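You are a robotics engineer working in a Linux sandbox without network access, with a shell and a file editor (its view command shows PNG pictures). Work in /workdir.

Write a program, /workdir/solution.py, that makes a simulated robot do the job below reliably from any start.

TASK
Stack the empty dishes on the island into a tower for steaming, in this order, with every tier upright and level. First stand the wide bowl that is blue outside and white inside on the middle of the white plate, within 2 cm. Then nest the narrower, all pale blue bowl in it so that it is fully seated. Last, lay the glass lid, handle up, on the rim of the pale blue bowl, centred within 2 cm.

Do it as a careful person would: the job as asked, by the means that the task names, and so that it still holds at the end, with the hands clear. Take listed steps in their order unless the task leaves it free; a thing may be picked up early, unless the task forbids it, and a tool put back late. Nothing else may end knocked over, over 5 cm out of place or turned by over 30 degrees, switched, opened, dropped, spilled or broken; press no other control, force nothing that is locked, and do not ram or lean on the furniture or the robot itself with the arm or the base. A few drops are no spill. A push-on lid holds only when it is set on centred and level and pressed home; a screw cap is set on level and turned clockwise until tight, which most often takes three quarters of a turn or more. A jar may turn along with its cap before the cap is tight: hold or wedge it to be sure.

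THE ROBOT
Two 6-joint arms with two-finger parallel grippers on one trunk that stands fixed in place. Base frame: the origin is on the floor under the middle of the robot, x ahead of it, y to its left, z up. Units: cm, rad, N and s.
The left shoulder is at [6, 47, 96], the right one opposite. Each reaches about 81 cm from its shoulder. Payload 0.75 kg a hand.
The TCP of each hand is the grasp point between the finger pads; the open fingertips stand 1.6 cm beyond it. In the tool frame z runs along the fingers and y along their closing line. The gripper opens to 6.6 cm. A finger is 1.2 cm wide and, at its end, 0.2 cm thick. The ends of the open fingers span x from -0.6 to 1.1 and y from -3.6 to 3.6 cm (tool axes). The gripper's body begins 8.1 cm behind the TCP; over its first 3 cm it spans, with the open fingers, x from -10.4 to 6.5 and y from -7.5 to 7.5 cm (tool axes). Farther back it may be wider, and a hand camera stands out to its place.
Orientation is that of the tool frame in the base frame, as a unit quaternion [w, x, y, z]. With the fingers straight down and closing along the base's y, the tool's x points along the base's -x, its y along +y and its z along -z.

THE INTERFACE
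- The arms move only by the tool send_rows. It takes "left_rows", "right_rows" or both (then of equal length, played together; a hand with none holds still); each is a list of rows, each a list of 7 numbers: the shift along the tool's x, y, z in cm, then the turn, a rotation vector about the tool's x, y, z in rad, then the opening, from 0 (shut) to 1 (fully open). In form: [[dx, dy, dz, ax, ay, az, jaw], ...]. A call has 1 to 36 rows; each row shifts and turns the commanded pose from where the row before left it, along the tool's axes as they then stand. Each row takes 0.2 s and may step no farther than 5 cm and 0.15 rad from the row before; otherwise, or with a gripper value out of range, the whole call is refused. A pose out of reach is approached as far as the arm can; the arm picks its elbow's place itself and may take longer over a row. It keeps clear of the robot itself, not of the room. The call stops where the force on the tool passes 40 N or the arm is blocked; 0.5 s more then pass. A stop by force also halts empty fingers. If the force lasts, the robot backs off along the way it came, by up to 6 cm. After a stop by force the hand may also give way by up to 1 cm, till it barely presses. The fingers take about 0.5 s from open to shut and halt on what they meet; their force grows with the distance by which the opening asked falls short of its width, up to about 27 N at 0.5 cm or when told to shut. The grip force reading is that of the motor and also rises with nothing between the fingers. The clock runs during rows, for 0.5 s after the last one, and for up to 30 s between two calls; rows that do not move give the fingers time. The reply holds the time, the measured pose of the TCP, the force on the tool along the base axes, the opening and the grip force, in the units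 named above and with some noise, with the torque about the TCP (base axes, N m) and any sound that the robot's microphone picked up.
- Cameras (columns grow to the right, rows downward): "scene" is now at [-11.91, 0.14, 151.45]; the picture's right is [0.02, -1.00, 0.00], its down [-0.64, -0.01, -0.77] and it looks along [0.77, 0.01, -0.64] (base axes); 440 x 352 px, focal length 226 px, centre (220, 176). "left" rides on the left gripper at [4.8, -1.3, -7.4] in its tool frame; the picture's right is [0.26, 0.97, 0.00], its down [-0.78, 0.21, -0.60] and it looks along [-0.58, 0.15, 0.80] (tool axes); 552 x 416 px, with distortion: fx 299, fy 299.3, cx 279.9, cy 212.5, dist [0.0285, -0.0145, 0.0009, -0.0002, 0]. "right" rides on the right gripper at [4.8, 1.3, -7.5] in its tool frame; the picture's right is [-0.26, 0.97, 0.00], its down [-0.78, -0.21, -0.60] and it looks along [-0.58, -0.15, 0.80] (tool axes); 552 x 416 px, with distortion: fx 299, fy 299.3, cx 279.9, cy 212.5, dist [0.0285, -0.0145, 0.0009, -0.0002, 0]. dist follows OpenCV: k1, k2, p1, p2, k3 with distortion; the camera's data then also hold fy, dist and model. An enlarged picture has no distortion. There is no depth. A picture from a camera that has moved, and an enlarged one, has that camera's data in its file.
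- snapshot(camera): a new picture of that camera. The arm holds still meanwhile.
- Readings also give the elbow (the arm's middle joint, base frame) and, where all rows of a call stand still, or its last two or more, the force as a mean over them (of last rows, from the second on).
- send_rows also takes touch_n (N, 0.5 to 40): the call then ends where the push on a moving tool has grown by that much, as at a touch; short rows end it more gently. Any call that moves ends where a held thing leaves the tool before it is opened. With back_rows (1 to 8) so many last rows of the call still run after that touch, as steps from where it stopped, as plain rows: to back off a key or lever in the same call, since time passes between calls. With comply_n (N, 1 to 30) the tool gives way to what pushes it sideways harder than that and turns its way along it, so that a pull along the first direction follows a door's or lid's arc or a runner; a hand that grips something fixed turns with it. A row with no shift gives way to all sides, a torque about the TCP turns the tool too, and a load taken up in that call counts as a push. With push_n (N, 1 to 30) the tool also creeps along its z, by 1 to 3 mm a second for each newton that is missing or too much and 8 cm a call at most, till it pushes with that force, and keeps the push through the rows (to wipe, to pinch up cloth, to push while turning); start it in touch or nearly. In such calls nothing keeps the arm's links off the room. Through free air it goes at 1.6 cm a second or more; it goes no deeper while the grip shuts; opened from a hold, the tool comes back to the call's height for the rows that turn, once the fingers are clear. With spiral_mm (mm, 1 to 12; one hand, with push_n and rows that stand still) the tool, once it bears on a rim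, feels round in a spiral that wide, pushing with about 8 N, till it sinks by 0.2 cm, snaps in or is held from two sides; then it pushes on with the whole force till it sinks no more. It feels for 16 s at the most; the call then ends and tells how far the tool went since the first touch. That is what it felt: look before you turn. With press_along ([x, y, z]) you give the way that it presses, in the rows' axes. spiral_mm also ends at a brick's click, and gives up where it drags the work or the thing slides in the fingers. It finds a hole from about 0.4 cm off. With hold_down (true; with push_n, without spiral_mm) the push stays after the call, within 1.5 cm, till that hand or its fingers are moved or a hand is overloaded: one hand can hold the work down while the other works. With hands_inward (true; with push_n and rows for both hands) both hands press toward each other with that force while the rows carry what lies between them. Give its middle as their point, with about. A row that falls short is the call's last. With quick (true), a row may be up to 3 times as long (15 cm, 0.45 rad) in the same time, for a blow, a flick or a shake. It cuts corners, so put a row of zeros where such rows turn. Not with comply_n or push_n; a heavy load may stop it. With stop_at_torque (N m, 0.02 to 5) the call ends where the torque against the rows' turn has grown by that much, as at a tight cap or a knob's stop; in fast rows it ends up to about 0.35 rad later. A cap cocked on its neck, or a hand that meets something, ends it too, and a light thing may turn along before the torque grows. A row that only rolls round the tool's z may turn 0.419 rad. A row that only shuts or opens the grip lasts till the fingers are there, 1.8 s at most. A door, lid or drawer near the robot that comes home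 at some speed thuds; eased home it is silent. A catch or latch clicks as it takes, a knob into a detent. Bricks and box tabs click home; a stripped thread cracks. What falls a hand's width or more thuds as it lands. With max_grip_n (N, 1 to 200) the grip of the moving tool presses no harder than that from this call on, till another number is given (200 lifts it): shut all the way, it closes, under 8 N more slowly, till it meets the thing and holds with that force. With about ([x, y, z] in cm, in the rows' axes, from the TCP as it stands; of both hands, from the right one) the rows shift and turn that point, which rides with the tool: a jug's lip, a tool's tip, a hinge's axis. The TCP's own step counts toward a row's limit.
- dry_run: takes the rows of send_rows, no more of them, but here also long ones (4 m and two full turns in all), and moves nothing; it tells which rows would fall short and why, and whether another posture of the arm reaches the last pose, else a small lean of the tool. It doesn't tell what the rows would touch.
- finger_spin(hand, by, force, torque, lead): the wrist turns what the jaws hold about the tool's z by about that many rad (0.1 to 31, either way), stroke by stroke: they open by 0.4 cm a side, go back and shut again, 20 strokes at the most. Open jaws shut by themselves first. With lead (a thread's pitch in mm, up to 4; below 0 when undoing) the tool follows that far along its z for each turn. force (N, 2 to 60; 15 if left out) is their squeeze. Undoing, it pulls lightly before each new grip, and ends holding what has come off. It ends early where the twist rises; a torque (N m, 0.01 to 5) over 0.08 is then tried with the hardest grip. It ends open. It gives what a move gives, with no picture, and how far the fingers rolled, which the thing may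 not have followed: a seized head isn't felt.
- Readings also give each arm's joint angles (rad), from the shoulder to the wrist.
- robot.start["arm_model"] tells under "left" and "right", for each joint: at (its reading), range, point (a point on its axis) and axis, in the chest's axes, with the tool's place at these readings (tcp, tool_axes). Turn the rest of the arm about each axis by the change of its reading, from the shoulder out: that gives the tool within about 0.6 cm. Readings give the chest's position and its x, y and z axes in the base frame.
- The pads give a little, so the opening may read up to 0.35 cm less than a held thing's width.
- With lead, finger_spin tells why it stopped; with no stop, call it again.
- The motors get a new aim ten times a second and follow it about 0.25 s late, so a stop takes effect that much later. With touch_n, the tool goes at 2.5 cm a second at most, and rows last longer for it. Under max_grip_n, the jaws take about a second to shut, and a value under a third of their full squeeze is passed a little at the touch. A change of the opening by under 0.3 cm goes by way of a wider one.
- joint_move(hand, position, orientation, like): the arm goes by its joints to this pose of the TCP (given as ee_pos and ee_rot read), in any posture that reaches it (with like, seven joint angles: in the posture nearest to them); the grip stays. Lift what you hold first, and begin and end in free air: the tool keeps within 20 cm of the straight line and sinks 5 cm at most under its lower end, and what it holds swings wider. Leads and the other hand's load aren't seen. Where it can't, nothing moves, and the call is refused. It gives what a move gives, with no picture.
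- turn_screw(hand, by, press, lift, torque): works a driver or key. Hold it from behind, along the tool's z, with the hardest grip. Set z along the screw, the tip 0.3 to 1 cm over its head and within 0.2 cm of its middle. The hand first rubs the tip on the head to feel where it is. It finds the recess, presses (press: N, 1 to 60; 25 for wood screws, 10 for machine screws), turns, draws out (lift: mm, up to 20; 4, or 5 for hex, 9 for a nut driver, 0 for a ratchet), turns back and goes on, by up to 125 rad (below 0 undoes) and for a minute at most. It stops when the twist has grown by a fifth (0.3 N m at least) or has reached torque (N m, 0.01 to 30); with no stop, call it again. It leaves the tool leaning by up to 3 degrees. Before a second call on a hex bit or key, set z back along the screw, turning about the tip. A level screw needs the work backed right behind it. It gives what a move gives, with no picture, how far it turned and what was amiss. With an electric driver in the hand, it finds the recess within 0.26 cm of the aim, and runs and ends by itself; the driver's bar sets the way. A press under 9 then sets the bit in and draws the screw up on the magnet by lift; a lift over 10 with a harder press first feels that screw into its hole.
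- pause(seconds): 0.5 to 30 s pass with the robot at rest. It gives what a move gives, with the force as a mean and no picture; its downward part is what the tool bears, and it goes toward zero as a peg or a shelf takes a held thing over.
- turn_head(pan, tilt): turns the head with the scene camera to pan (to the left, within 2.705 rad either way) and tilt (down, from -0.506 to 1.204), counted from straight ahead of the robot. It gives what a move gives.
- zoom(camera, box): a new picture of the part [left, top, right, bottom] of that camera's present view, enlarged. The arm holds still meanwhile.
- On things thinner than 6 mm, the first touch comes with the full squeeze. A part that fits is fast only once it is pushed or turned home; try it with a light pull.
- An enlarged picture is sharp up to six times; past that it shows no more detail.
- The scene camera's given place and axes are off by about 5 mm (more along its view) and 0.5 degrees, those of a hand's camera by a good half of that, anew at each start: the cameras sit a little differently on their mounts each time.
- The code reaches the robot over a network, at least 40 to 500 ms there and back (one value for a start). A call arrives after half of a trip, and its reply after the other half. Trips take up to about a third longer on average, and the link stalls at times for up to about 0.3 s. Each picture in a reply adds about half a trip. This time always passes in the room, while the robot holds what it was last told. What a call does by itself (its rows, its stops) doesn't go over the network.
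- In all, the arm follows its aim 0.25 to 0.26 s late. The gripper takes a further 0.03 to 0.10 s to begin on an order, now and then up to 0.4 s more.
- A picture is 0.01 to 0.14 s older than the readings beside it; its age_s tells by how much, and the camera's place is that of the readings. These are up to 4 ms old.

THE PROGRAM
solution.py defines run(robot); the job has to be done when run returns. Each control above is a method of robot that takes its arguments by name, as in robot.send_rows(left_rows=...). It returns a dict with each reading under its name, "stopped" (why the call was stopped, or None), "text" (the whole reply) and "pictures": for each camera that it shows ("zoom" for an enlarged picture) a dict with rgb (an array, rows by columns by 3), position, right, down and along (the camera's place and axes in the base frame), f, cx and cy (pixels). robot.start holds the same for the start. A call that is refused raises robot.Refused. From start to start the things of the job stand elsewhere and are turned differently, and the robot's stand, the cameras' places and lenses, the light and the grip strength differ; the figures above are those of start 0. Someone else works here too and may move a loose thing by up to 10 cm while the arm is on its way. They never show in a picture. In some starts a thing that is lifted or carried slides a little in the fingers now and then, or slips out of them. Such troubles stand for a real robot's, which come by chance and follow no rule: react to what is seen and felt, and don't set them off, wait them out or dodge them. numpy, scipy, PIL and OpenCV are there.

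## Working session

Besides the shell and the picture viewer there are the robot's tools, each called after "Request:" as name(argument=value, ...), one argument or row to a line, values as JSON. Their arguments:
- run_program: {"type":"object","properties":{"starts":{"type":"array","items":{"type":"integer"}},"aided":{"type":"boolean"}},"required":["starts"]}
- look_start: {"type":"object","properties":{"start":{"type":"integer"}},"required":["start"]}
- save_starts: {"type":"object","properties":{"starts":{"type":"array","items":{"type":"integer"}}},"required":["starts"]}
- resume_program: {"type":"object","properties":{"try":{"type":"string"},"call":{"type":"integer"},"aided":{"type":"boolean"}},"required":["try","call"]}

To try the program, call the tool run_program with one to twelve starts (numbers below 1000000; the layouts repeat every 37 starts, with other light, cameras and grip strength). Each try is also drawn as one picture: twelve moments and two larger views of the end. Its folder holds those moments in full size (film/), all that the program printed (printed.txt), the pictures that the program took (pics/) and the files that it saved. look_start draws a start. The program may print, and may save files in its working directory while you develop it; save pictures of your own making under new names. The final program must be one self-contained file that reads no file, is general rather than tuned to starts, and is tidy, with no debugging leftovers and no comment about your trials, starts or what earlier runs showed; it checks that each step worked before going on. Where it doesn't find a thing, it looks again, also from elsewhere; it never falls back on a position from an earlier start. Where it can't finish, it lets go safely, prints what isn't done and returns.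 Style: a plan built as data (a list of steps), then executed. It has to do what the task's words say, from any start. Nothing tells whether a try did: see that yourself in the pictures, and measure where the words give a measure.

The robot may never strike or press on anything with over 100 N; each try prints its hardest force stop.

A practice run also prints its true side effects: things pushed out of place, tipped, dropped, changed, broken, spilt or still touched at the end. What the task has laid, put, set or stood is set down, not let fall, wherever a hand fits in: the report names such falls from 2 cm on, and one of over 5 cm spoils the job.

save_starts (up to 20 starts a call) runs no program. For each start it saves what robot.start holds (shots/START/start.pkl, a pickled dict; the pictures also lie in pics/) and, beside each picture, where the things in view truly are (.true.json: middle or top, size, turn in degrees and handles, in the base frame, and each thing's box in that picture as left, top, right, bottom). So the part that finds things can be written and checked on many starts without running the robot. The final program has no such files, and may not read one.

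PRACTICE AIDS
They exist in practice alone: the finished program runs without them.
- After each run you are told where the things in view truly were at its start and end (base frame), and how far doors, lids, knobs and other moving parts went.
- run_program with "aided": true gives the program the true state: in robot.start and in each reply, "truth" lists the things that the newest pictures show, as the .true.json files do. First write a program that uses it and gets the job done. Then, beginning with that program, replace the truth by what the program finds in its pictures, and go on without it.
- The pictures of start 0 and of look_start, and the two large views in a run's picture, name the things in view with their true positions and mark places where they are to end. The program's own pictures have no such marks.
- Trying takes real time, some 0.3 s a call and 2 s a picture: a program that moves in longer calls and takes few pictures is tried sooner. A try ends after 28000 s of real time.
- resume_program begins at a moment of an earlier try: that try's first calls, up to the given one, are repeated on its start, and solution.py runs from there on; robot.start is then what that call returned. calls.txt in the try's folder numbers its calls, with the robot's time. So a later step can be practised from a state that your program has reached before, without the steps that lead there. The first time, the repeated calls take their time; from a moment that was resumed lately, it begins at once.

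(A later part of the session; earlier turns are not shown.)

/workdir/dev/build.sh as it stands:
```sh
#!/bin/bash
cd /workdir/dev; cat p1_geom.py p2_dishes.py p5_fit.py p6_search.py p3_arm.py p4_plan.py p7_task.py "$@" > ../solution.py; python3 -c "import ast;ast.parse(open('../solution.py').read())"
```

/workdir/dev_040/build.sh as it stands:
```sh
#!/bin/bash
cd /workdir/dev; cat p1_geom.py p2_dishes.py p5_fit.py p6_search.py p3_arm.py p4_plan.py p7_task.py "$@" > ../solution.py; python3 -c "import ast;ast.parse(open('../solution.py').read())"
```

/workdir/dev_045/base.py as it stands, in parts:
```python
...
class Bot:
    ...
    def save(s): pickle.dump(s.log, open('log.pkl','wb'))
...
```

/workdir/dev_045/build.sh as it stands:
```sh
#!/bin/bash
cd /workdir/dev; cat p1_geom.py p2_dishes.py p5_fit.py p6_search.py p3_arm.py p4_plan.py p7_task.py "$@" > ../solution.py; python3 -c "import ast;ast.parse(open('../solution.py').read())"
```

Request:
run_program(
  starts=[1000,1003,1006,1009,1012,1015,1018,1021,1024,1027,1030,1033],
)

```text
start 1000: the program ran to its end; ended at 326 s after 206 calls; force stops 1, the hardest at 40 N; side effects: none; picture: runs/052_start1000/film.png
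truly, at the start (base frame, cm): cereal bowl middle [47.4, -14.6, 94.8], turned -172.0 degrees; side plate middle [66.9, 10.3, 92.4], turned 4.0 degrees; pale blue serving bowl middle [53.0, 28.6, 95.6], turned -90.0 degrees; spare bowl top [47.4, -14.6, 92.2], turned -172.0 degrees; saucepan lid middle [69.0, -11.4, 94.3], turned -90.0 degrees; skillet middle [53.3, -52.4, 100.5], turned 100.0 degrees; near burner grate middle [56.8, -52.1, 94.1], turned -90.0 degrees
truly, at the end (base frame, cm): cereal bowl middle [66.9, 9.8, 95.4], turned -177.0 degrees; side plate middle [66.9, 10.3, 92.4], turned 4.0 degrees; pale blue serving bowl middle [67.1, 9.8, 97.0], turned -55.0 degrees; spare bowl top [66.9, 9.8, 92.8], turned -177.0 degrees; saucepan lid middle [66.8, 9.7, 104.1], turned 63.0 degrees; skillet middle [53.3, -52.4, 100.5], turned 100.0 degrees; near burner grate middle [56.8, -52.1, 94.1], turned -90.0 degrees
truly, parts that move: vent key slides from 0 (shut) to 2 (open) mm: -0 at the start, -0 to -0 on the way, -0 at the end; island spoon drawer slides from 0 (shut) to 360 (open) mm: 0 at the start, 0 to 0 on the way, 0 at the end; downdraft vent slides from 0 (shut) to 200 (open) mm: -0 at the start, -0 to -0 on the way, -0 at the end; island utensil drawer slides from 0 (shut) to 360 (open) mm: 0 at the start, 0 to 0 on the way, 0 at the end
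Done: park the arms
Done: find the dishes
Done: find the hob
Done: stand the wide bowl on the plate
Done: nest the pale bowl in the wide bowl
Done: lay the lid on the pale bowl

start 1003: the program ran to its end; ended at 242 s after 192 calls; force stops 0; side effects: none; picture: runs/052_start1003/film.png
truly, at the start (base frame, cm): cereal bowl middle [32.0, -19.0, 94.8], turned -172.0 degrees; side plate middle [43.5, 5.0, 92.4], turned -90.0 degrees; pale blue serving bowl middle [36.5, 25.0, 95.6], turned -90.0 degrees; spare bowl top [32.0, -19.0, 92.2], turned -172.0 degrees; saucepan lid middle [52.5, -15.0, 94.3], turned -90.0 degrees; vent key middle [33.1, -45.2, 92.0], slid to -0.0 (shut 0.0, open 0.2)
truly, at the end (base frame, cm): cereal bowl middle [43.5, 5.3, 95.4], turned -170.0 degrees; side plate middle [43.5, 5.0, 92.4], turned -90.0 degrees; pale blue serving bowl middle [43.6, 5.2, 97.0], turned -100.0 degrees; spare bowl top [43.5, 5.3, 92.8], turned -170.0 degrees; saucepan lid middle [43.2, 5.1, 104.1], turned -89.0 degrees; near burner grate middle [46.8, -72.1, 94.1], turned -90.0 degrees; skillet middle [43.3, -72.4, 100.5], turned 100.0 degrees; wooden spoon middle [65.4, 62.0, 92.2], turned -5.0 degrees
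truly, parts that move: vent key slides from 0 (shut) to 2 (open) mm: -0 at the start, -0 to -0 on the way, -0 at the end; island spoon drawer slides from 0 (shut) to 360 (open) mm: 0 at the start, 0 to 0 on the way, 0 at the end; downdraft vent slides from 0 (shut) to 200 (open) mm: -0 at the start, -0 to -0 on the way, -0 at the end; island utensil drawer slides from 0 (shut) to 360 (open) mm: 0 at the start, 0 to 0 on the way, 0 at the end
Done: park the arms
Done: find the dishes
Done: find the hob
Done: stand the wide bowl on the plate
Done: nest the pale bowl in the wide bowl
glass lid: it has been moved
glass lid: it slipped out of the fingers
Done: lay the lid on the pale bowl

start 1006: the program ran to its end; ended at 196 s after 140 calls; force stops 0; side effects: none; picture: runs/052_start1006/film.png
truly, at the start (base frame, cm): cereal bowl middle [32.2, -19.4, 94.8], turned -81.0 degrees; side plate middle [43.2, 5.0, 92.4], turned -90.0 degrees; pale blue serving bowl middle [36.2, 25.0, 95.6], turned -90.0 degrees; spare bowl top [32.2, -19.4, 92.2], turned -81.0 degrees; saucepan lid middle [60.8, -18.1, 94.3], turned 107.0 degrees; vent key middle [33.1, -45.2, 92.0], slid to -0.0 (shut 0.0, open 0.2)
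truly, at the end (base frame, cm): cereal bowl middle [43.7, 5.4, 95.4], turned -88.0 degrees; side plate middle [43.2, 5.0, 92.4], turned -90.0 degrees; pale blue serving bowl middle [43.8, 5.5, 97.0], turned -96.0 degrees; spare bowl top [43.7, 5.4, 92.8], turned -88.0 degrees; saucepan lid middle [43.6, 5.5, 104.1], turned 97.0 degrees; near burner grate middle [46.8, -72.1, 94.1], turned -90.0 degrees; skillet middle [43.3, -72.4, 100.5], turned 100.0 degrees; wooden spoon middle [65.2, 62.0, 92.2], turned -5.0 degrees; serving spoon middle [65.2, 55.0, 92.5], turned -10.0 degrees
truly, parts that move: vent key slides from 0 (shut) to 2 (open) mm: -0 at the start, -0 to -0 on the way, -0 at the end; island spoon drawer slides from 0 (shut) to 360 (open) mm: 0 at the start, 0 to 0 on the way, 0 at the end; downdraft vent slides from 0 (shut) to 200 (open) mm: -0 at the start, -0 to -0 on the way, -0 at the end; island utensil drawer slides from 0 (shut) to 360 (open) mm: 0 at the start, 0 to 0 on the way, 0 at the end
Done: park the arms
Done: find the dishes
Done: find the hob
Done: stand the wide bowl on the plate
Done: nest the pale bowl in the wide bowl
Done: lay the lid on the pale bowl

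start 1009: the program ran to its end; ended at 159 s after 149 calls; force stops 0; side effects: none; picture: runs/052_start1009/film.png
truly, at the start (base frame, cm): cereal bowl middle [34.1, -15.2, 94.8], turned 174.0 degrees; side plate middle [53.2, 5.0, 92.4], turned -90.0 degrees; pale blue serving bowl middle [46.2, 25.0, 95.6], turned -90.0 degrees; spare bowl top [34.1, -15.2, 92.2], turned 174.0 degrees; saucepan lid middle [65.9, -22.8, 94.3], turned 110.0 degrees; vent key middle [33.1, -45.2, 92.0], slid to -0.0 (shut 0.0, open 0.2)
truly, at the end (base frame, cm): cereal bowl middle [53.4, 4.8, 95.4], turned 179.0 degrees; side plate middle [53.2, 5.0, 92.4], turned -90.0 degrees; pale blue serving bowl middle [53.6, 4.7, 97.0], turned -88.0 degrees; spare bowl top [53.4, 4.8, 92.8], turned 179.0 degrees; saucepan lid middle [53.4, 4.6, 104.1], turned 101.0 degrees; near burner grate middle [46.8, -72.1, 94.1], turned -90.0 degrees; skillet middle [43.3, -72.4, 100.5], turned 100.0 degrees
truly, parts that move: vent key slides from 0 (shut) to 2 (open) mm: -0 at the start, -0 to -0 on the way, -0 at the end; island spoon drawer slides from 0 (shut) to 360 (open) mm: 0 at the start, 0 to 0 on the way, 0 at the end; island utensil drawer slides from 0 (shut) to 360 (open) mm: 0 at the start, 0 to 0 on the way, 0 at the end; downdraft vent slides from 0 (shut) to 200 (open) mm: -0 at the start, -0 to -0 on the way, -0 at the end
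Done: park the arms
Done: find the dishes
Done: find the hob
Done: stand the wide bowl on the plate
Done: nest the pale bowl in the wide bowl
Done: lay the lid on the pale bowl

start 1012: the program ran to its end; ended at 258 s after 233 calls; force stops 0; side effects: none; picture: runs/052_start1012/film.png
truly, at the start (base frame, cm): cereal bowl middle [44.0, -10.6, 94.8], turned -90.0 degrees; side plate middle [55.0, 7.4, 92.4], turned -90.0 degrees; pale blue serving bowl middle [48.0, 27.4, 95.6], turned -90.0 degrees; spare bowl top [44.0, -10.6, 92.2], turned -90.0 degrees; saucepan lid middle [67.7, -25.4, 94.3], turned -23.0 degrees; vent key middle [38.1, -40.2, 92.0], slid to -0.0 (shut 0.0, open 0.2)
truly, at the end (base frame, cm): cereal bowl middle [55.0, 7.1, 95.4], turned -83.0 degrees; side plate middle [55.0, 7.4, 92.4], turned -90.0 degrees; pale blue serving bowl middle [55.1, 7.0, 97.0], turned -80.0 degrees; spare bowl top [55.0, 7.1, 92.8], turned -83.0 degrees; saucepan lid middle [54.9, 6.8, 104.1], turned 57.0 degrees; skillet middle [48.3, -67.4, 100.5], turned 100.0 degrees; near burner grate middle [51.8, -67.1, 94.1], turned -90.0 degrees
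truly, parts that move: vent key slides from 0 (shut) to 2 (open) mm: -0 at the start, -0 to -0 on the way, -0 at the end; island spoon drawer slides from 0 (shut) to 360 (open) mm: 0 at the start, 0 to 0 on the way, 0 at the end; island utensil drawer slides from 0 (shut) to 360 (open) mm: 0 at the start, 0 to 0 on the way, 0 at the end; downdraft vent slides from 0 (shut) to 200 (open) mm: -0 at the start, -0 to -0 on the way, -0 at the end
Done: park the arms
Done: find the dishes
Done: find the hob
wide blue and white bowl: it has been moved
Done: stand the wide bowl on the plate
Done: nest the pale bowl in the wide bowl
glass lid: it slipped out of the fingers
Done: lay the lid on the pale bowl

start 1015: the program ran to its end; ended at 225 s after 186 calls; force stops 0; side effects: none; picture: runs/052_start1015/film.png
truly, at the start (base frame, cm): cereal bowl middle [38.4, -17.3, 94.8], turned 55.0 degrees; side plate middle [55.0, 6.7, 92.4], turned -90.0 degrees; pale blue serving bowl middle [48.0, 26.7, 95.6], turned -90.0 degrees; spare bowl top [38.4, -17.3, 92.2], turned 55.0 degrees; saucepan lid middle [64.0, -13.3, 94.3], turned -90.0 degrees
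truly, at the end (base frame, cm): cereal bowl middle [54.7, 6.4, 95.4], turned 36.0 degrees; side plate middle [55.0, 6.7, 92.4], turned -90.0 degrees; pale blue serving bowl middle [54.8, 6.4, 97.0], turned -87.0 degrees; spare bowl top [54.7, 6.4, 92.8], turned 36.0 degrees; saucepan lid middle [54.7, 6.3, 104.1], turned 19.0 degrees; skillet middle [48.3, -57.4, 100.5], turned 100.0 degrees; near burner grate middle [51.8, -57.1, 94.1], turned -90.0 degrees
truly, parts that move: vent key slides from 0 (shut) to 2 (open) mm: -0 at the start, -0 to -0 on the way, -0 at the end; island spoon drawer slides from 0 (shut) to 360 (open) mm: 0 at the start, 0 to 0 on the way, 0 at the end; downdraft vent slides from 0 (shut) to 200 (open) mm: -0 at the start, -0 to -0 on the way, -0 at the end; island utensil drawer slides from 0 (shut) to 360 (open) mm: 0 at the start, 0 to 0 on the way, 0 at the end
Done: park the arms
Done: find the dishes
Done: find the hob
Done: stand the wide bowl on the plate
Done: nest the pale bowl in the wide bowl
Done: lay the lid on the pale bowl

start 1018: the program ran to its end; ended at 177 s after 172 calls; force stops 0; side effects: none; picture: runs/052_start1018/film.png
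truly, at the start (base frame, cm): cereal bowl middle [38.9, -26.7, 94.8], turned 91.0 degrees; side plate middle [54.6, -2.0, 92.4], turned -169.0 degrees; pale blue serving bowl middle [43.0, 17.1, 95.6], turned -90.0 degrees; spare bowl top [38.9, -26.7, 92.2], turned 91.0 degrees; saucepan lid middle [62.9, -27.3, 94.3], turned -20.0 degrees; vent key middle [33.1, -45.2, 92.0], slid to -0.0 (shut 0.0, open 0.2); island spoon drawer middle [45.4, -14.0, 75.5], slid to 0.0 (shut 0.0, open 36.0)
truly, at the end (base frame, cm): cereal bowl middle [54.6, -2.1, 95.4], turned 90.0 degrees; side plate middle [54.6, -2.0, 92.4], turned -169.0 degrees; pale blue serving bowl middle [54.7, -2.2, 97.0], turned -77.0 degrees; saucepan lid middle [54.1, -2.2, 104.1], turned -21.0 degrees; near burner grate middle [46.8, -72.1, 94.1], turned -90.0 degrees; skillet middle [43.3, -72.4, 100.5], turned 100.0 degrees
truly, parts that move: vent key slides from 0 (shut) to 2 (open) mm: -0 at the start, -0 to -0 on the way, -0 at the end; island spoon drawer slides from 0 (shut) to 360 (open) mm: 0 at the start, 0 to 0 on the way, 0 at the end; downdraft vent slides from 0 (shut) to 200 (open) mm: -0 at the start, -0 to -0 on the way, -0 at the end; island utensil drawer slides from 0 (shut) to 360 (open) mm: 0 at the start, 0 to 0 on the way, 0 at the end
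Done: park the arms
Done: find the dishes
Done: find the hob
wide blue and white bowl: it has been moved
Done: stand the wide bowl on the plate
Done: nest the pale bowl in the wide bowl
Done: lay the lid on the pale bowl

start 1021: the program ran to its end; ended at 139 s after 137 calls; force stops 0; side effects: none; picture: runs/052_start1021/film.png
truly, at the start (base frame, cm): cereal bowl middle [35.5, -37.0, 94.8], turned 174.0 degrees; side plate middle [50.0, -9.6, 92.4], turned -90.0 degrees; pale blue serving bowl middle [43.0, 10.4, 95.6], turned -90.0 degrees; spare bowl top [35.5, -37.0, 92.2], turned 174.0 degrees; saucepan lid middle [61.5, -35.4, 94.3], turned 72.0 degrees; vent key middle [33.1, -55.2, 92.0], slid to -0.0 (shut 0.0, open 0.2)
truly, at the end (base frame, cm): cereal bowl middle [50.0, -9.2, 95.4], turned 178.0 degrees; side plate middle [50.0, -9.6, 92.4], turned -90.0 degrees; pale blue serving bowl middle [50.1, -9.2, 97.0], turned -64.0 degrees; saucepan lid middle [49.9, -8.9, 104.1], turned 81.0 degrees; near burner grate middle [46.8, -82.1, 94.1], turned -90.0 degrees; skillet middle [43.3, -82.4, 100.5], turned 100.0 degrees
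truly, parts that move: vent key slides from 0 (shut) to 2 (open) mm: -0 at the start, -0 to -0 on the way, -0 at the end; island spoon drawer slides from 0 (shut) to 360 (open) mm: 0 at the start, 0 to 0 on the way, 0 at the end; downdraft vent slides from 0 (shut) to 200 (open) mm: -0 at the start, -0 to -0 on the way, -0 at the end; island utensil drawer slides from 0 (shut) to 360 (open) mm: 0 at the start, 0 to 0 on the way, 0 at the end
Done: park the arms
Done: find the dishes
Done: find the hob
Done: stand the wide bowl on the plate
Done: nest the pale bowl in the wide bowl
Done: lay the lid on the pale bowl

start 1024: the program ran to its end; ended at 141 s after 139 calls; force stops 0; side effects: none; picture: runs/052_start1024/film.png
truly, at the start (base frame, cm): cereal bowl middle [37.5, -22.5, 94.8], turned -175.0 degrees; side plate middle [50.0, -2.9, 92.4], turned -90.0 degrees; pale blue serving bowl middle [43.0, 17.1, 95.6], turned -90.0 degrees; spare bowl top [37.5, -22.5, 92.2], turned -175.0 degrees; saucepan lid middle [62.2, -32.5, 94.3], turned 172.0 degrees; vent key middle [33.1, -45.2, 92.0], slid to -0.0 (shut 0.0, open 0.2)
truly, at the end (base frame, cm): cereal bowl middle [50.0, -2.4, 95.4], turned 176.0 degrees; side plate middle [50.0, -2.9, 92.4], turned -90.0 degrees; pale blue serving bowl middle [50.1, -2.3, 97.0], turned -77.0 degrees; saucepan lid middle [50.1, -2.3, 104.1], turned -168.0 degrees; near burner grate middle [46.8, -72.1, 94.1], turned -90.0 degrees; skillet middle [43.3, -72.4, 100.5], turned 100.0 degrees
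truly, parts that move: vent key slides from 0 (shut) to 2 (open) mm: -0 at the start, -0 to -0 on the way, -0 at the end; island spoon drawer slides from 0 (shut) to 360 (open) mm: 0 at the start, 0 to 0 on the way, 0 at the end; downdraft vent slides from 0 (shut) to 200 (open) mm: -0 at the start, -0 to -0 on the way, -0 at the end; island utensil drawer slides from 0 (shut) to 360 (open) mm: 0 at the start, 0 to 0 on the way, 0 at the end
Done: park the arms
Done: find the dishes
Done: find the hob
Done: stand the wide bowl on the plate
Done: nest the pale bowl in the wide bowl
Done: lay the lid on the pale bowl

start 1027: the program ran to its end; ended at 158 s after 156 calls; force stops 0; side effects: none; picture: runs/052_start1027/film.png
truly, at the start (base frame, cm): cereal bowl middle [35.1, -34.3, 94.8], turned 101.0 degrees; side plate middle [46.6, -5.0, 92.4], turned -90.0 degrees; pale blue serving bowl middle [39.6, 15.0, 95.6], turned -90.0 degrees; spare bowl top [35.1, -34.3, 92.2], turned 101.0 degrees; saucepan lid middle [59.2, -31.9, 94.3], turned 15.0 degrees; vent key middle [33.1, -55.2, 92.0], slid to -0.0 (shut 0.0, open 0.2); island spoon drawer middle [45.3, -24.0, 75.5], slid to 0.0 (shut 0.0, open 36.0)
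truly, at the end (base frame, cm): cereal bowl middle [47.0, -5.2, 95.4], turned 102.0 degrees; side plate middle [46.6, -5.0, 92.4], turned -90.0 degrees; pale blue serving bowl middle [47.1, -5.2, 97.0], turned -75.0 degrees; saucepan lid middle [46.7, -5.2, 104.1], turned 26.0 degrees; near burner grate middle [46.8, -82.1, 94.1], turned -90.0 degrees; skillet middle [43.3, -82.4, 100.5], turned 100.0 degrees; wooden spoon middle [68.6, 52.0, 92.2], turned -5.0 degrees; napkin middle [66.1, 69.0, 91.6], its own corners [[55.3, 78.4, 91.5], [55.3, 77.7, 91.6], [56.0, 78.0, 91.7], [56.4, 78.3, 91.8]], 26% lying open
truly, parts that move: vent key slides from 0 (shut) to 2 (open) mm: -0 at the start, -0 to -0 on the way, -0 at the end; island spoon drawer slides from 0 (shut) to 360 (open) mm: 0 at the start, 0 to 0 on the way, 0 at the end; downdraft vent slides from 0 (shut) to 200 (open) mm: -0 at the start, -0 to -0 on the way, -0 at the end; island utensil drawer slides from 0 (shut) to 360 (open) mm: 0 at the start, 0 to 0 on the way, 0 at the end
Done: park the arms
Done: find the dishes
Done: find the hob
wide blue and white bowl: it has been moved
Done: stand the wide bowl on the plate
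Done: nest the pale bowl in the wide bowl
Done: lay the lid on the pale bowl

start 1030: the program ran to its end; ended at 177 s after 164 calls; force stops 0; side effects: none; picture: runs/052_start1030/film.png
truly, at the start (base frame, cm): cereal bowl middle [36.8, -19.0, 94.8], turned 55.0 degrees; side plate middle [50.0, 5.2, 92.4], turned -90.0 degrees; pale blue serving bowl middle [43.0, 25.2, 95.6], turned -90.0 degrees; spare bowl top [36.8, -19.0, 92.2], turned 55.0 degrees; saucepan lid middle [59.0, -14.8, 94.3], turned -90.0 degrees; vent key middle [33.1, -35.2, 92.0], slid to -0.0 (shut 0.0, open 0.2)
truly, at the end (base frame, cm): cereal bowl middle [50.3, 5.5, 95.4], turned 6.0 degrees; side plate middle [50.0, 5.2, 92.4], turned -90.0 degrees; pale blue serving bowl middle [50.4, 5.5, 97.0], turned -82.0 degrees; spare bowl top [50.3, 5.5, 92.8], turned 6.0 degrees; saucepan lid middle [50.5, 5.6, 104.1], turned -39.0 degrees; skillet middle [43.3, -62.4, 100.5], turned 100.0 degrees; near burner grate middle [46.8, -62.1, 94.1], turned -90.0 degrees
truly, parts that move: vent key slides from 0 (shut) to 2 (open) mm: -0 at the start, -0 to -0 on the way, -0 at the end; island spoon drawer slides from 0 (shut) to 360 (open) mm: 0 at the start, 0 to 0 on the way, 0 at the end; downdraft vent slides from 0 (shut) to 200 (open) mm: -0 at the start, -0 to -0 on the way, -0 at the end; island utensil drawer slides from 0 (shut) to 360 (open) mm: 0 at the start, 0 to 0 on the way, 0 at the end
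Done: park the arms
Done: find the dishes
Done: find the hob
Done: stand the wide bowl on the plate
Done: nest the pale bowl in the wide bowl
glass lid: it has been moved
Done: lay the lid on the pale bowl

start 1033: the program ran to its end; ended at 197 s after 176 calls; force stops 0; side effects: none; picture: runs/052_start1033/film.png
truly, at the start (base frame, cm): cereal bowl middle [42.2, -13.0, 94.8], turned -90.0 degrees; side plate middle [53.2, 5.0, 92.4], turned -90.0 degrees; pale blue serving bowl middle [46.2, 25.0, 95.6], turned -90.0 degrees; spare bowl top [42.2, -13.0, 92.2], turned -90.0 degrees; saucepan lid middle [67.8, -20.7, 94.3], turned 150.0 degrees; vent key middle [33.1, -45.2, 92.0], slid to -0.0 (shut 0.0, open 0.2)
truly, at the end (base frame, cm): cereal bowl middle [53.1, 5.3, 95.4], turned -109.0 degrees; side plate middle [53.2, 5.0, 92.4], turned -90.0 degrees; pale blue serving bowl middle [53.3, 5.3, 97.0], turned -85.0 degrees; spare bowl top [53.1, 5.3, 92.8], turned -109.0 degrees; saucepan lid middle [52.9, 5.1, 104.1], turned 150.0 degrees; near burner grate middle [46.8, -72.1, 94.1], turned -90.0 degrees; skillet middle [43.3, -72.4, 100.5], turned 100.0 degrees
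truly, parts that move: vent key slides from 0 (shut) to 2 (open) mm: -0 at the start, -0 to -0 on the way, -0 at the end; island spoon drawer slides from 0 (shut) to 360 (open) mm: 0 at the start, 0 to 0 on the way, 0 at the end; downdraft vent slides from 0 (shut) to 200 (open) mm: -0 at the start, -0 to -0 on the way, -0 at the end; island utensil drawer slides from 0 (shut) to 360 (open) mm: 0 at the start, 0 to 0 on the way, 0 at the end
Done: park the arms
Done: find the dishes
Done: find the hob
wide blue and white bowl: it has been moved
Done: stand the wide bowl on the plate
Done: nest the pale bowl in the wide bowl
Done: lay the lid on the pale bowl
```

```bash
cd /workdir; ls runs/052_start1003 runs/052_start1003/pics | head -20; ls runs/052_start1003/pics | tail -5; grep -n -i -E "left the tool|slip|thud|sound" runs/052_start1003/calls.txt runs/052_start1012/calls.txt | cut -c1-250 | head; tail -3 runs/052_start1003/calls.txt | cut -c1-200
python3 - <<'EOF'
import glob
from PIL import Image, ImageDraw
ds=sorted(glob.glob('/workdir/runs/052_*'))
W=Image.new('RGB',(4*400,3*320))
for i,d in enumerate(ds):
    f=sorted(glob.glob(d+'/pics/*zoom*.png'))[-1]
    im=Image.open(f).convert('RGB').resize((400,320)); ImageDraw.Draw(im).text((5,5),d[-9:],fill='red')
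    W.paste(im,(i%4*400,i//4*320))
W.save('/workdir/pics/ends.png')
EOF
```

```text
runs/052_start1003:
calls.txt
film
film.png
pics
printed.txt
solution.py

runs/052_start1003/pics:
000_left.json
000_left.png
000_right.json
000_right.png
000_scene.json
000_scene.png
006_zoom.json
006_zoom.png
007_zoom.json
007_zoom.png
008_zoom.json
222_zoom.png
223_zoom.json
223_zoom.png
224_zoom.json
224_zoom.png
190 240.3 s zoom
191 240.8 s zoom
192 241.3 s zoom
```

View /workdir/pics/ends.png

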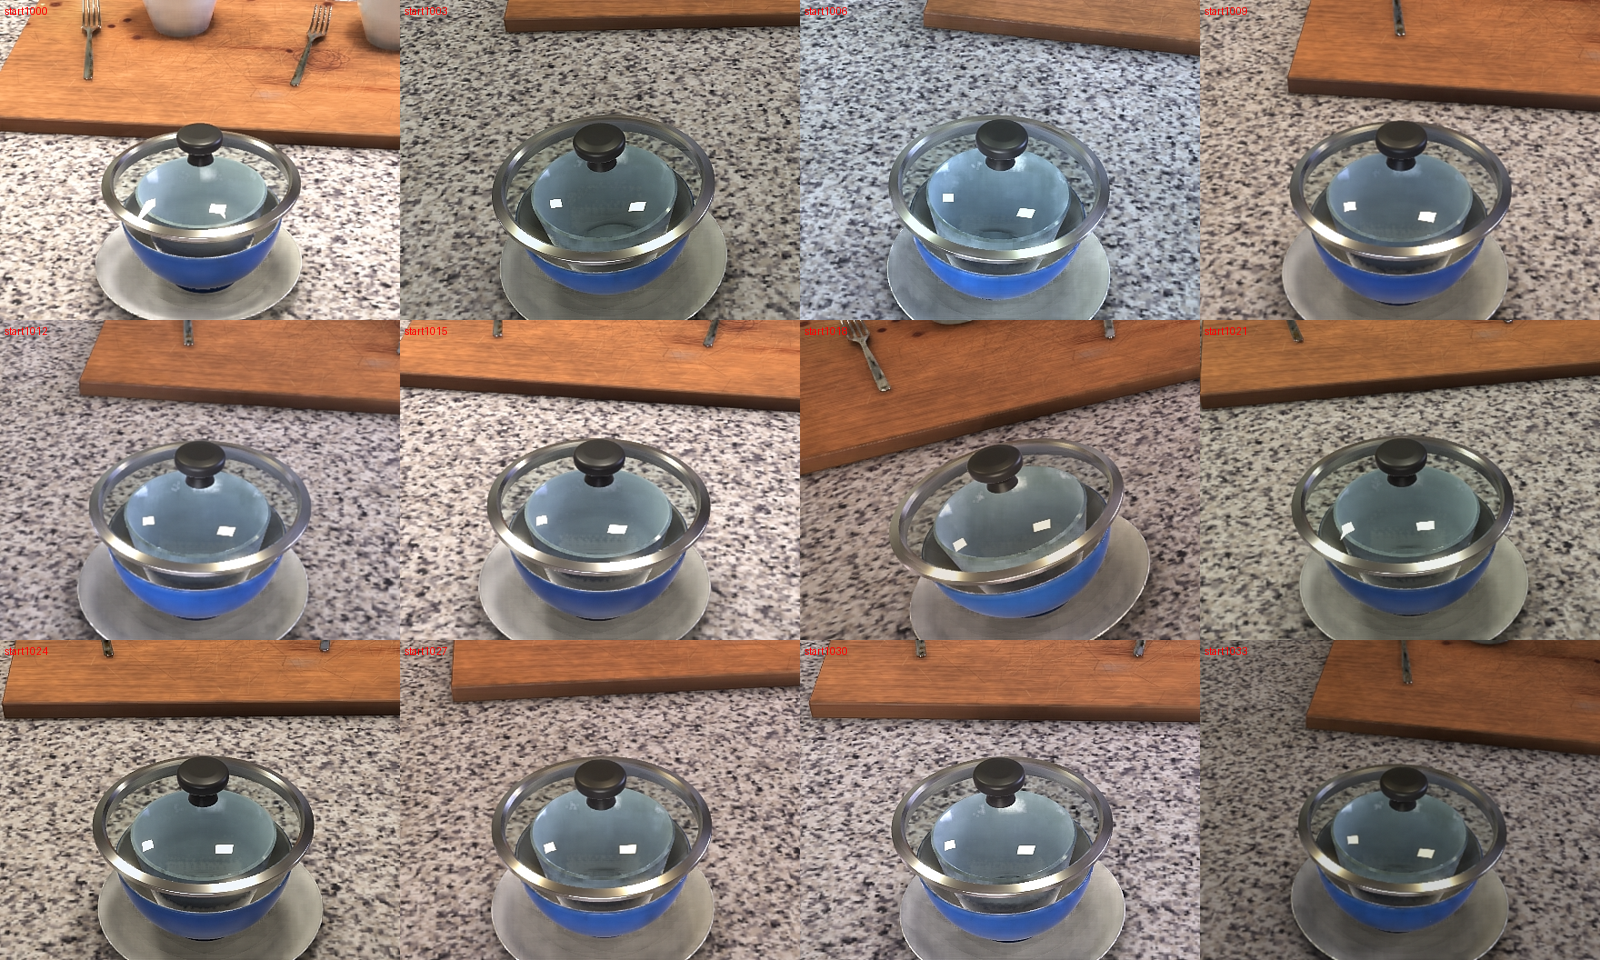

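Request:
run_program(
  starts=[1001,1004,1007,1010,1013,1016,1019,1022,1025,1028,1031,1034],
)

```text
start 1001: the program ran to its end; ended at 174 s after 141 calls; force stops 0; side effects: none; picture: runs/053_start1001/film.png
truly, at the start (base frame, cm): cereal bowl middle [37.9, -13.0, 94.8], turned -90.0 degrees; side plate middle [48.9, 5.0, 92.4], turned -90.0 degrees; pale blue serving bowl middle [41.9, 25.0, 95.6], turned -90.0 degrees; spare bowl top [37.9, -13.0, 92.2], turned -90.0 degrees; saucepan lid middle [63.0, -19.4, 94.3], turned -155.0 degrees; vent key middle [38.1, -45.2, 92.0], slid to -0.0 (shut 0.0, open 0.2)
truly, at the end (base frame, cm): cereal bowl middle [48.8, 5.3, 95.4], turned -100.0 degrees; side plate middle [48.9, 5.0, 92.4], turned -90.0 degrees; pale blue serving bowl middle [48.9, 5.2, 97.0], turned -78.0 degrees; spare bowl top [48.8, 5.2, 92.8], turned -100.0 degrees; saucepan lid middle [48.4, 5.1, 104.1], turned -154.0 degrees; near burner grate middle [51.8, -72.1, 94.1], turned -90.0 degrees; skillet middle [48.3, -72.4, 100.5], turned 100.0 degrees
truly, parts that move: vent key slides from 0 (shut) to 2 (open) mm: -0 at the start, -0 to -0 on the way, -0 at the end; island spoon drawer slides from 0 (shut) to 360 (open) mm: 0 at the start, 0 to 0 on the way, 0 at the end; island utensil drawer slides from 0 (shut) to 360 (open) mm: 0 at the start, 0 to 0 on the way, 0 at the end; downdraft vent slides from 0 (shut) to 200 (open) mm: -0 at the start, -0 to -0 on the way, -0 at the end
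Done: park the arms
Done: find the dishes
Done: find the hob
Done: stand the wide bowl on the plate
Done: nest the pale bowl in the wide bowl
Done: lay the lid on the pale bowl

start 1004: the program ran to its end; ended at 194 s after 190 calls; force stops 0; side effects: none; picture: runs/053_start1004/film.png
truly, at the start (base frame, cm): cereal bowl middle [34.1, -19.2, 94.8], turned -90.0 degrees; side plate middle [43.9, 10.0, 92.4], turned -90.0 degrees; pale blue serving bowl middle [36.9, 30.0, 95.6], turned -90.0 degrees; spare bowl top [34.1, -19.2, 92.2], turned -90.0 degrees; saucepan lid middle [58.9, -17.0, 94.3], turned 88.0 degrees; vent key middle [33.1, -40.2, 92.0], slid to -0.0 (shut 0.0, open 0.2)
truly, at the end (base frame, cm): cereal bowl middle [43.9, 9.6, 95.4], turned -107.0 degrees; side plate middle [43.9, 10.0, 92.4], turned -90.0 degrees; pale blue serving bowl middle [44.0, 9.5, 97.0], turned -88.0 degrees; spare bowl top [43.9, 9.6, 92.8], turned -107.0 degrees; saucepan lid middle [43.6, 9.4, 104.1], turned 67.0 degrees; skillet middle [43.3, -67.4, 100.5], turned 100.0 degrees; near burner grate middle [46.8, -67.1, 94.1], turned -90.0 degrees
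truly, parts that move: vent key slides from 0 (shut) to 2 (open) mm: -0 at the start, -0 to -0 on the way, -0 at the end; island spoon drawer slides from 0 (shut) to 360 (open) mm: 0 at the start, 0 to 0 on the way, 0 at the end; island utensil drawer slides from 0 (shut) to 360 (open) mm: 0 at the start, 0 to 0 on the way, 0 at the end; downdraft vent slides from 0 (shut) to 200 (open) mm: -0 at the start, -0 to -0 on the way, -0 at the end
Done: park the arms
Done: find the dishes
Done: find the hob
wide blue and white bowl: it has been moved
Done: stand the wide bowl on the plate
Done: nest the pale bowl in the wide bowl
glass lid: it slipped out of the fingers
Done: lay the lid on the pale bowl

start 1007: the program ran to its end; ended at 352 s after 228 calls; force stops 0; side effects: none; picture: runs/053_start1007/film.png
truly, at the start (base frame, cm): cereal bowl middle [35.4, -13.0, 94.8], turned 141.0 degrees; side plate middle [59.9, 15.2, 92.4], turned 49.0 degrees; pale blue serving bowl middle [43.0, 37.9, 95.6], turned -90.0 degrees; spare bowl top [35.4, -13.0, 92.2], turned 141.0 degrees; saucepan lid middle [60.0, -11.2, 94.3], turned -2.0 degrees; skillet middle [43.3, -52.4, 100.5], turned 100.0 degrees; near burner grate middle [46.8, -52.1, 94.1], turned -90.0 degrees; vent key middle [33.1, -25.2, 92.0], slid to -0.0 (shut 0.0, open 0.2)
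truly, at the end (base frame, cm): cereal bowl middle [60.1, 15.2, 95.4], turned 148.0 degrees; side plate middle [59.9, 15.2, 92.4], turned 49.0 degrees; pale blue serving bowl middle [60.2, 15.3, 97.0], turned -77.0 degrees; spare bowl top [60.1, 15.2, 92.8], turned 148.0 degrees; saucepan lid middle [60.0, 15.1, 104.1], turned 47.0 degrees; skillet middle [43.3, -52.4, 100.5], turned 100.0 degrees; near burner grate middle [46.8, -52.1, 94.1], turned -90.0 degrees; island utensil drawer middle [45.4, 52.0, 75.5], slid to 0.0 (shut 0.0, open 36.0)
truly, parts that move: vent key slides from 0 (shut) to 2 (open) mm: -0 at the start, -0 to -0 on the way, -0 at the end; island utensil drawer slides from 0 (shut) to 360 (open) mm: 0 at the start, 0 to 0 on the way, 0 at the end; island spoon drawer slides from 0 (shut) to 360 (open) mm: 0 at the start, 0 to 0 on the way, 0 at the end; downdraft vent slides from 0 (shut) to 200 (open) mm: -0 at the start, -0 to -0 on the way, -0 at the end
Done: park the arms
Done: find the dishes
Done: find the hob
Done: stand the wide bowl on the plate
Done: nest the pale bowl in the wide bowl
glass lid: it has been moved
glass lid: it slipped out of the fingers
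Done: lay the lid on the pale bowl

start 1010: the program ran to its end; ended at 290 s after 239 calls; force stops 0; side effects: none; picture: runs/053_start1010/film.png
truly, at the start (base frame, cm): cereal bowl middle [40.3, -17.8, 94.8], turned 33.0 degrees; side plate middle [55.0, 8.5, 92.4], turned -90.0 degrees; pale blue serving bowl middle [48.0, 28.5, 95.6], turned -90.0 degrees; spare bowl top [40.3, -17.8, 92.2], turned 33.0 degrees; saucepan lid middle [64.0, -11.5, 94.3], turned -90.0 degrees; skillet middle [48.3, -57.4, 100.5], turned 100.0 degrees; vent key middle [38.1, -30.2, 92.0], slid to -0.0 (shut 0.0, open 0.2); near burner grate middle [51.8, -57.1, 94.1], turned -90.0 degrees
truly, at the end (base frame, cm): cereal bowl middle [55.3, 8.2, 95.4], turned 58.0 degrees; side plate middle [55.0, 8.5, 92.4], turned -90.0 degrees; pale blue serving bowl middle [55.5, 8.2, 97.0], turned -89.0 degrees; spare bowl top [55.3, 8.2, 92.8], turned 58.0 degrees; saucepan lid middle [54.9, 8.0, 104.1], turned -39.0 degrees; skillet middle [48.3, -57.4, 100.5], turned 100.0 degrees; near burner grate middle [51.8, -57.1, 94.1], turned -90.0 degrees
truly, parts that move: vent key slides from 0 (shut) to 2 (open) mm: -0 at the start, -0 to -0 on the way, -0 at the end; island spoon drawer slides from 0 (shut) to 360 (open) mm: 0 at the start, 0 to 0 on the way, 0 at the end; downdraft vent slides from 0 (shut) to 200 (open) mm: -0 at the start, -0 to -0 on the way, -0 at the end; island utensil drawer slides from 0 (shut) to 360 (open) mm: 0 at the start, 0 to 0 on the way, 0 at the end
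Done: park the arms
Done: find the dishes
Done: find the hob
Done: stand the wide bowl on the plate
Done: nest the pale bowl in the wide bowl
Done: lay the lid on the pale bowl

start 1013: the program ran to its end; ended at 199 s after 138 calls; force stops 0; side effects: none; picture: runs/053_start1013/film.png
truly, at the start (base frame, cm): cereal bowl middle [36.3, -2.2, 94.8], turned -58.0 degrees; side plate middle [50.0, 20.4, 92.4], turned -90.0 degrees; pale blue serving bowl middle [43.0, 40.4, 95.6], turned -90.0 degrees; spare bowl top [36.3, -2.2, 92.2], turned -58.0 degrees; saucepan lid middle [57.6, -0.6, 94.3], turned -88.0 degrees; skillet middle [43.3, -42.4, 100.5], turned 100.0 degrees; near burner grate middle [46.8, -42.1, 94.1], turned -90.0 degrees; vent key middle [33.1, -15.2, 92.0], slid to -0.0 (shut 0.0, open 0.2)
truly, at the end (base frame, cm): cereal bowl middle [49.9, 20.2, 95.4], turned -58.0 degrees; side plate middle [50.0, 20.4, 92.4], turned -90.0 degrees; pale blue serving bowl middle [49.9, 20.0, 97.0], turned -95.0 degrees; spare bowl top [49.9, 20.2, 92.8], turned -58.0 degrees; saucepan lid middle [50.2, 19.9, 104.1], turned -136.0 degrees; skillet middle [43.3, -42.4, 100.5], turned 100.0 degrees; near burner grate middle [46.8, -42.1, 94.1], turned -90.0 degrees
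truly, parts that move: vent key slides from 0 (shut) to 2 (open) mm: -0 at the start, -0 to -0 on the way, -0 at the end; island spoon drawer slides from 0 (shut) to 360 (open) mm: 0 at the start, 0 to 0 on the way, 0 at the end; downdraft vent slides from 0 (shut) to 200 (open) mm: -0 at the start, -0 to -0 on the way, -0 at the end; island utensil drawer slides from 0 (shut) to 360 (open) mm: 0 at the start, 0 to 0 on the way, 0 at the end
Done: park the arms
Done: find the dishes
Done: find the hob
Done: stand the wide bowl on the plate
Done: nest the pale bowl in the wide bowl
Done: lay the lid on the pale bowl

start 1016: the program ran to its end; ended at 186 s after 162 calls; force stops 0; side effects: none; picture: runs/053_start1016/film.png
truly, at the start (base frame, cm): cereal bowl middle [31.2, -44.5, 94.8], turned -98.0 degrees; side plate middle [44.3, -15.0, 92.4], turned -90.0 degrees; pale blue serving bowl middle [37.3, 5.0, 95.6], turned -90.0 degrees; spare bowl top [31.2, -44.5, 92.2], turned -98.0 degrees; saucepan lid middle [65.3, -37.5, 94.3], turned 171.0 degrees; vent key middle [33.1, -65.2, 92.0], slid to -0.0 (shut 0.0, open 0.2); island spoon drawer middle [45.3, -34.0, 75.5], slid to 0.0 (shut 0.0, open 36.0)
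truly, at the end (base frame, cm): cereal bowl middle [44.4, -14.9, 95.4], turned -94.0 degrees; side plate middle [44.3, -15.0, 92.4], turned -90.0 degrees; pale blue serving bowl middle [44.4, -14.8, 97.0], turned -92.0 degrees; saucepan lid middle [44.2, -14.8, 104.1], turned -169.0 degrees; napkin middle [66.1, 59.0, 91.6], its own corners [[55.3, 68.4, 91.5], [55.3, 67.7, 91.6], [56.0, 68.0, 91.7], [56.4, 68.3, 91.8]], 26% lying open; wooden spoon middle [66.3, 42.0, 92.2], turned -5.0 degrees
truly, parts that move: vent key slides from 0 (shut) to 2 (open) mm: -0 at the start, -0 to -0 on the way, -0 at the end; island spoon drawer slides from 0 (shut) to 360 (open) mm: 0 at the start, 0 to 0 on the way, 0 at the end; downdraft vent slides from 0 (shut) to 200 (open) mm: -0 at the start, -0 to -0 on the way, -0 at the end; island utensil drawer slides from 0 (shut) to 360 (open) mm: 0 at the start, 0 to 0 on the way, 0 at the end
Done: park the arms
Done: find the dishes
Done: find the hob
wide blue and white bowl: it has been moved
Done: stand the wide bowl on the plate
Done: nest the pale bowl in the wide bowl
Done: lay the lid on the pale bowl

start 1019: the program ran to its end; ended at 317 s after 205 calls; force stops 0; side effects: none; picture: runs/053_start1019/film.png
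truly, at the start (base frame, cm): cereal bowl middle [31.0, -32.5, 94.8], turned -172.0 degrees; side plate middle [51.3, -7.4, 92.4], turned 3.0 degrees; pale blue serving bowl middle [43.0, 11.6, 95.6], turned -90.0 degrees; spare bowl top [31.0, -32.5, 92.2], turned -172.0 degrees; saucepan lid middle [67.6, -31.4, 94.3], turned -105.0 degrees; vent key middle [33.1, -45.2, 92.0], slid to -0.0 (shut 0.0, open 0.2)
truly, at the end (base frame, cm): cereal bowl middle [51.8, -6.4, 95.4], turned 113.0 degrees; side plate middle [51.3, -7.4, 92.4], turned 3.0 degrees; pale blue serving bowl middle [51.9, -6.4, 97.0], turned -71.0 degrees; saucepan lid middle [51.7, -6.3, 104.1], turned -133.0 degrees; near burner grate middle [46.8, -72.1, 94.1], turned -90.0 degrees; skillet middle [43.3, -72.4, 100.5], turned 100.0 degrees
truly, parts that move: vent key slides from 0 (shut) to 2 (open) mm: -0 at the start, -0 to -0 on the way, -0 at the end; island spoon drawer slides from 0 (shut) to 360 (open) mm: 0 at the start, 0 to 0 on the way, 0 at the end; downdraft vent slides from 0 (shut) to 200 (open) mm: -0 at the start, -0 to -0 on the way, -0 at the end; island utensil drawer slides from 0 (shut) to 360 (open) mm: 0 at the start, 0 to 0 on the way, 0 at the end; near left burner knob turns from 0 (shut) to 250 (open) degrees: 0 at the start, 0 to 0 on the way, 0 at the end
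Done: park the arms
Done: find the dishes
Done: find the hob
Done: stand the wide bowl on the plate
Done: nest the pale bowl in the wide bowl
glass lid: it slipped out of the fingers
glass lid: it slipped out of the fingers
Done: lay the lid on the pale bowl

start 1022: the program ran to its end; ended at 161 s after 143 calls; force stops 0; side effects: none; picture: runs/053_start1022/film.png
truly, at the start (base frame, cm): cereal bowl middle [39.1, -3.5, 94.8], turned 172.0 degrees; side plate middle [63.5, 18.5, 92.4], turned 92.0 degrees; pale blue serving bowl middle [43.0, 37.7, 95.6], turned -90.0 degrees; spare bowl top [39.1, -3.5, 92.2], turned 172.0 degrees; saucepan lid middle [59.0, -2.3, 94.3], turned -90.0 degrees; skillet middle [43.3, -42.4, 100.5], turned 100.0 degrees; near burner grate middle [46.8, -42.1, 94.1], turned -90.0 degrees; island spoon drawer middle [45.4, 16.0, 75.5], slid to 0.0 (shut 0.0, open 36.0)
truly, at the end (base frame, cm): cereal bowl middle [64.9, 18.5, 95.4], turned -143.0 degrees; side plate middle [63.5, 18.5, 92.4], turned 92.0 degrees; pale blue serving bowl middle [64.9, 18.3, 97.0], turned -84.0 degrees; spare bowl top [64.8, 18.5, 92.8], turned -143.0 degrees; saucepan lid middle [65.2, 18.3, 104.1], turned -90.0 degrees; skillet middle [43.3, -42.4, 100.5], turned 100.0 degrees; near burner grate middle [46.8, -42.1, 94.1], turned -90.0 degrees
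truly, parts that move: island spoon drawer slides from 0 (shut) to 360 (open) mm: 0 at the start, 0 to 0 on the way, 0 at the end; vent key slides from 0 (shut) to 2 (open) mm: -0 at the start, -0 to -0 on the way, -0 at the end; downdraft vent slides from 0 (shut) to 200 (open) mm: -0 at the start, -0 to -0 on the way, -0 at the end; island utensil drawer slides from 0 (shut) to 360 (open) mm: 0 at the start, 0 to 0 on the way, 0 at the end
Done: park the arms
Done: find the dishes
Done: find the hob
Done: stand the wide bowl on the plate
Done: nest the pale bowl in the wide bowl
Done: lay the lid on the pale bowl

start 1025: the program ran to its end; ended at 313 s after 259 calls; force stops 0; side effects: none; picture: runs/053_start1025/film.png
truly, at the start (base frame, cm): cereal bowl middle [52.5, -18.2, 94.8], turned 66.0 degrees; side plate middle [65.0, 2.9, 92.4], turned -90.0 degrees; pale blue serving bowl middle [58.0, 22.9, 95.6], turned -90.0 degrees; spare bowl top [52.5, -18.2, 92.2], turned 66.0 degrees; saucepan lid middle [74.0, -17.1, 94.3], turned -90.0 degrees; skillet middle [58.3, -57.4, 100.5], turned 100.0 degrees; near burner grate middle [61.8, -57.1, 94.1], turned -90.0 degrees
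truly, at the end (base frame, cm): cereal bowl middle [65.4, 3.2, 95.4], turned 128.0 degrees; side plate middle [65.0, 2.9, 92.4], turned -90.0 degrees; pale blue serving bowl middle [65.4, 3.2, 97.0], turned -77.0 degrees; spare bowl top [65.4, 3.2, 92.8], turned 128.0 degrees; saucepan lid middle [65.2, 3.1, 104.1], turned 29.0 degrees; skillet middle [58.3, -57.4, 100.5], turned 100.0 degrees; near burner grate middle [61.8, -57.1, 94.1], turned -90.0 degrees
truly, parts that move: vent key slides from 0 (shut) to 2 (open) mm: -0 at the start, -0 to -0 on the way, -0 at the end; island spoon drawer slides from 0 (shut) to 360 (open) mm: 0 at the start, 0 to 0 on the way, 0 at the end; downdraft vent slides from 0 (shut) to 200 (open) mm: -0 at the start, -0 to -0 on the way, -0 at the end; island utensil drawer slides from 0 (shut) to 360 (open) mm: 0 at the start, 0 to 0 on the way, 0 at the end
Done: park the arms
Done: find the dishes
Done: find the hob
wide blue and white bowl: it has been moved
Done: stand the wide bowl on the plate
Done: nest the pale bowl in the wide bowl
Done: lay the lid on the pale bowl

start 1028: the program ran to its end; ended at 195 s after 185 calls; force stops 0; side effects: none; picture: runs/053_start1028/film.png
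truly, at the start (base frame, cm): cereal bowl middle [38.0, -14.2, 94.8], turned 14.0 degrees; side plate middle [56.5, 6.6, 92.4], turned 2.0 degrees; pale blue serving bowl middle [38.0, 25.0, 95.6], turned -90.0 degrees; spare bowl top [38.0, -14.2, 92.2], turned 14.0 degrees; saucepan lid middle [59.2, -20.8, 94.3], turned 78.0 degrees; vent key middle [33.1, -45.2, 92.0], slid to -0.0 (shut 0.0, open 0.2); near burner grate middle [46.8, -72.1, 94.1], turned -90.0 degrees; skillet middle [43.3, -72.4, 100.5], turned 100.0 degrees
truly, at the end (base frame, cm): cereal bowl middle [56.4, 6.6, 95.4], turned 17.0 degrees; side plate middle [56.5, 6.6, 92.4], turned 2.0 degrees; pale blue serving bowl middle [56.5, 6.6, 97.0], turned -87.0 degrees; spare bowl top [56.4, 6.6, 92.8], turned 17.0 degrees; saucepan lid middle [56.5, 6.3, 104.1], turned 127.0 degrees; near burner grate middle [46.8, -72.1, 94.1], turned -90.0 degrees; skillet middle [43.3, -72.4, 100.5], turned 100.0 degrees; wooden spoon middle [67.0, 62.0, 92.2], turned -5.0 degrees
truly, parts that move: vent key slides from 0 (shut) to 2 (open) mm: -0 at the start, -0 to -0 on the way, -0 at the end; island spoon drawer slides from 0 (shut) to 360 (open) mm: 0 at the start, 0 to 0 on the way, 0 at the end; island utensil drawer slides from 0 (shut) to 360 (open) mm: 0 at the start, 0 to 0 on the way, 0 at the end; downdraft vent slides from 0 (shut) to 200 (open) mm: -0 at the start, -0 to -0 on the way, -0 at the end
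Done: park the arms
Done: find the dishes
Done: find the hob
Done: stand the wide bowl on the plate
Done: nest the pale bowl in the wide bowl
Done: lay the lid on the pale bowl

start 1031: the program ran to its end; ended at 226 s after 184 calls; force stops 0; side effects: none; picture: runs/053_start1031/film.png
truly, at the start (base frame, cm): cereal bowl middle [34.8, -1.3, 94.8], turned -179.0 degrees; side plate middle [54.5, 15.8, 92.4], turned 178.0 degrees; pale blue serving bowl middle [43.0, 34.1, 95.6], turned -90.0 degrees; spare bowl top [34.8, -1.3, 92.2], turned -179.0 degrees; saucepan lid middle [65.2, -12.1, 94.3], turned -109.0 degrees; skillet middle [43.3, -52.4, 100.5], turned 100.0 degrees; near burner grate middle [46.8, -52.1, 94.1], turned -90.0 degrees; vent key middle [33.1, -25.2, 92.0], slid to -0.0 (shut 0.0, open 0.2)
truly, at the end (base frame, cm): cereal bowl middle [55.0, 15.6, 95.4], turned -163.0 degrees; side plate middle [54.5, 15.8, 92.4], turned 178.0 degrees; pale blue serving bowl middle [55.1, 15.5, 97.0], turned -92.0 degrees; spare bowl top [55.0, 15.6, 92.8], turned -163.0 degrees; saucepan lid middle [54.8, 15.5, 104.1], turned -57.0 degrees; skillet middle [43.3, -52.4, 100.5], turned 100.0 degrees; near burner grate middle [46.8, -52.1, 94.1], turned -90.0 degrees; island utensil drawer middle [45.4, 52.0, 75.5], slid to 0.0 (shut 0.0, open 36.0)
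truly, parts that move: vent key slides from 0 (shut) to 2 (open) mm: -0 at the start, -0 to -0 on the way, -0 at the end; island utensil drawer slides from 0 (shut) to 360 (open) mm: 0 at the start, 0 to 0 on the way, 0 at the end; island spoon drawer slides from 0 (shut) to 360 (open) mm: 0 at the start, 0 to 0 on the way, 0 at the end; downdraft vent slides from 0 (shut) to 200 (open) mm: -0 at the start, -0 to -0 on the way, -0 at the end; near left burner knob turns from 0 (shut) to 250 (open) degrees: 0 at the start, 0 to 0 on the way, 0 at the end
Done: park the arms
Done: find the dishes
Done: find the hob
Done: stand the wide bowl on the plate
Done: nest the pale bowl in the wide bowl
Done: lay the lid on the pale bowl

start 1034: the program ran to its end; ended at 239 s after 192 calls; force stops 0; side effects: none; picture: runs/053_start1034/film.png
truly, at the start (base frame, cm): cereal bowl middle [31.4, -15.4, 94.8], turned -81.0 degrees; side plate middle [52.9, 9.1, 92.4], turned -90.0 degrees; pale blue serving bowl middle [43.0, 28.4, 95.6], turned -90.0 degrees; spare bowl top [31.4, -15.4, 92.2], turned -81.0 degrees; saucepan lid middle [60.6, -15.9, 94.3], turned 105.0 degrees; vent key middle [33.1, -35.2, 92.0], slid to -0.0 (shut 0.0, open 0.2); skillet middle [43.3, -62.4, 100.5], turned 100.0 degrees; near burner grate middle [46.8, -62.1, 94.1], turned -90.0 degrees
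truly, at the end (base frame, cm): cereal bowl middle [52.6, 8.4, 95.4], turned -92.0 degrees; side plate middle [52.9, 9.1, 92.4], turned -91.0 degrees; pale blue serving bowl middle [52.5, 8.4, 97.0], turned -92.0 degrees; spare bowl top [52.6, 8.4, 92.8], turned -92.0 degrees; saucepan lid middle [52.4, 8.0, 104.1], turned 106.0 degrees; skillet middle [43.3, -62.4, 100.5], turned 100.0 degrees; near burner grate middle [46.8, -62.1, 94.1], turned -90.0 degrees
truly, parts that move: vent key slides from 0 (shut) to 2 (open) mm: -0 at the start, -0 to -0 on the way, -0 at the end; island spoon drawer slides from 0 (shut) to 360 (open) mm: 0 at the start, 0 to 0 on the way, 0 at the end; island utensil drawer slides from 0 (shut) to 360 (open) mm: 0 at the start, 0 to 0 on the way, 0 at the end; downdraft vent slides from 0 (shut) to 200 (open) mm: -0 at the start, -0 to -0 on the way, -0 at the end
Done: park the arms
Done: find the dishes
Done: find the hob
Done: stand the wide bowl on the plate
Done: nest the pale bowl in the wide bowl
Done: lay the lid on the pale bowl
```

```bash
cd /workdir/dev; ./build.sh xspy.py
```

```text
(no output)
```

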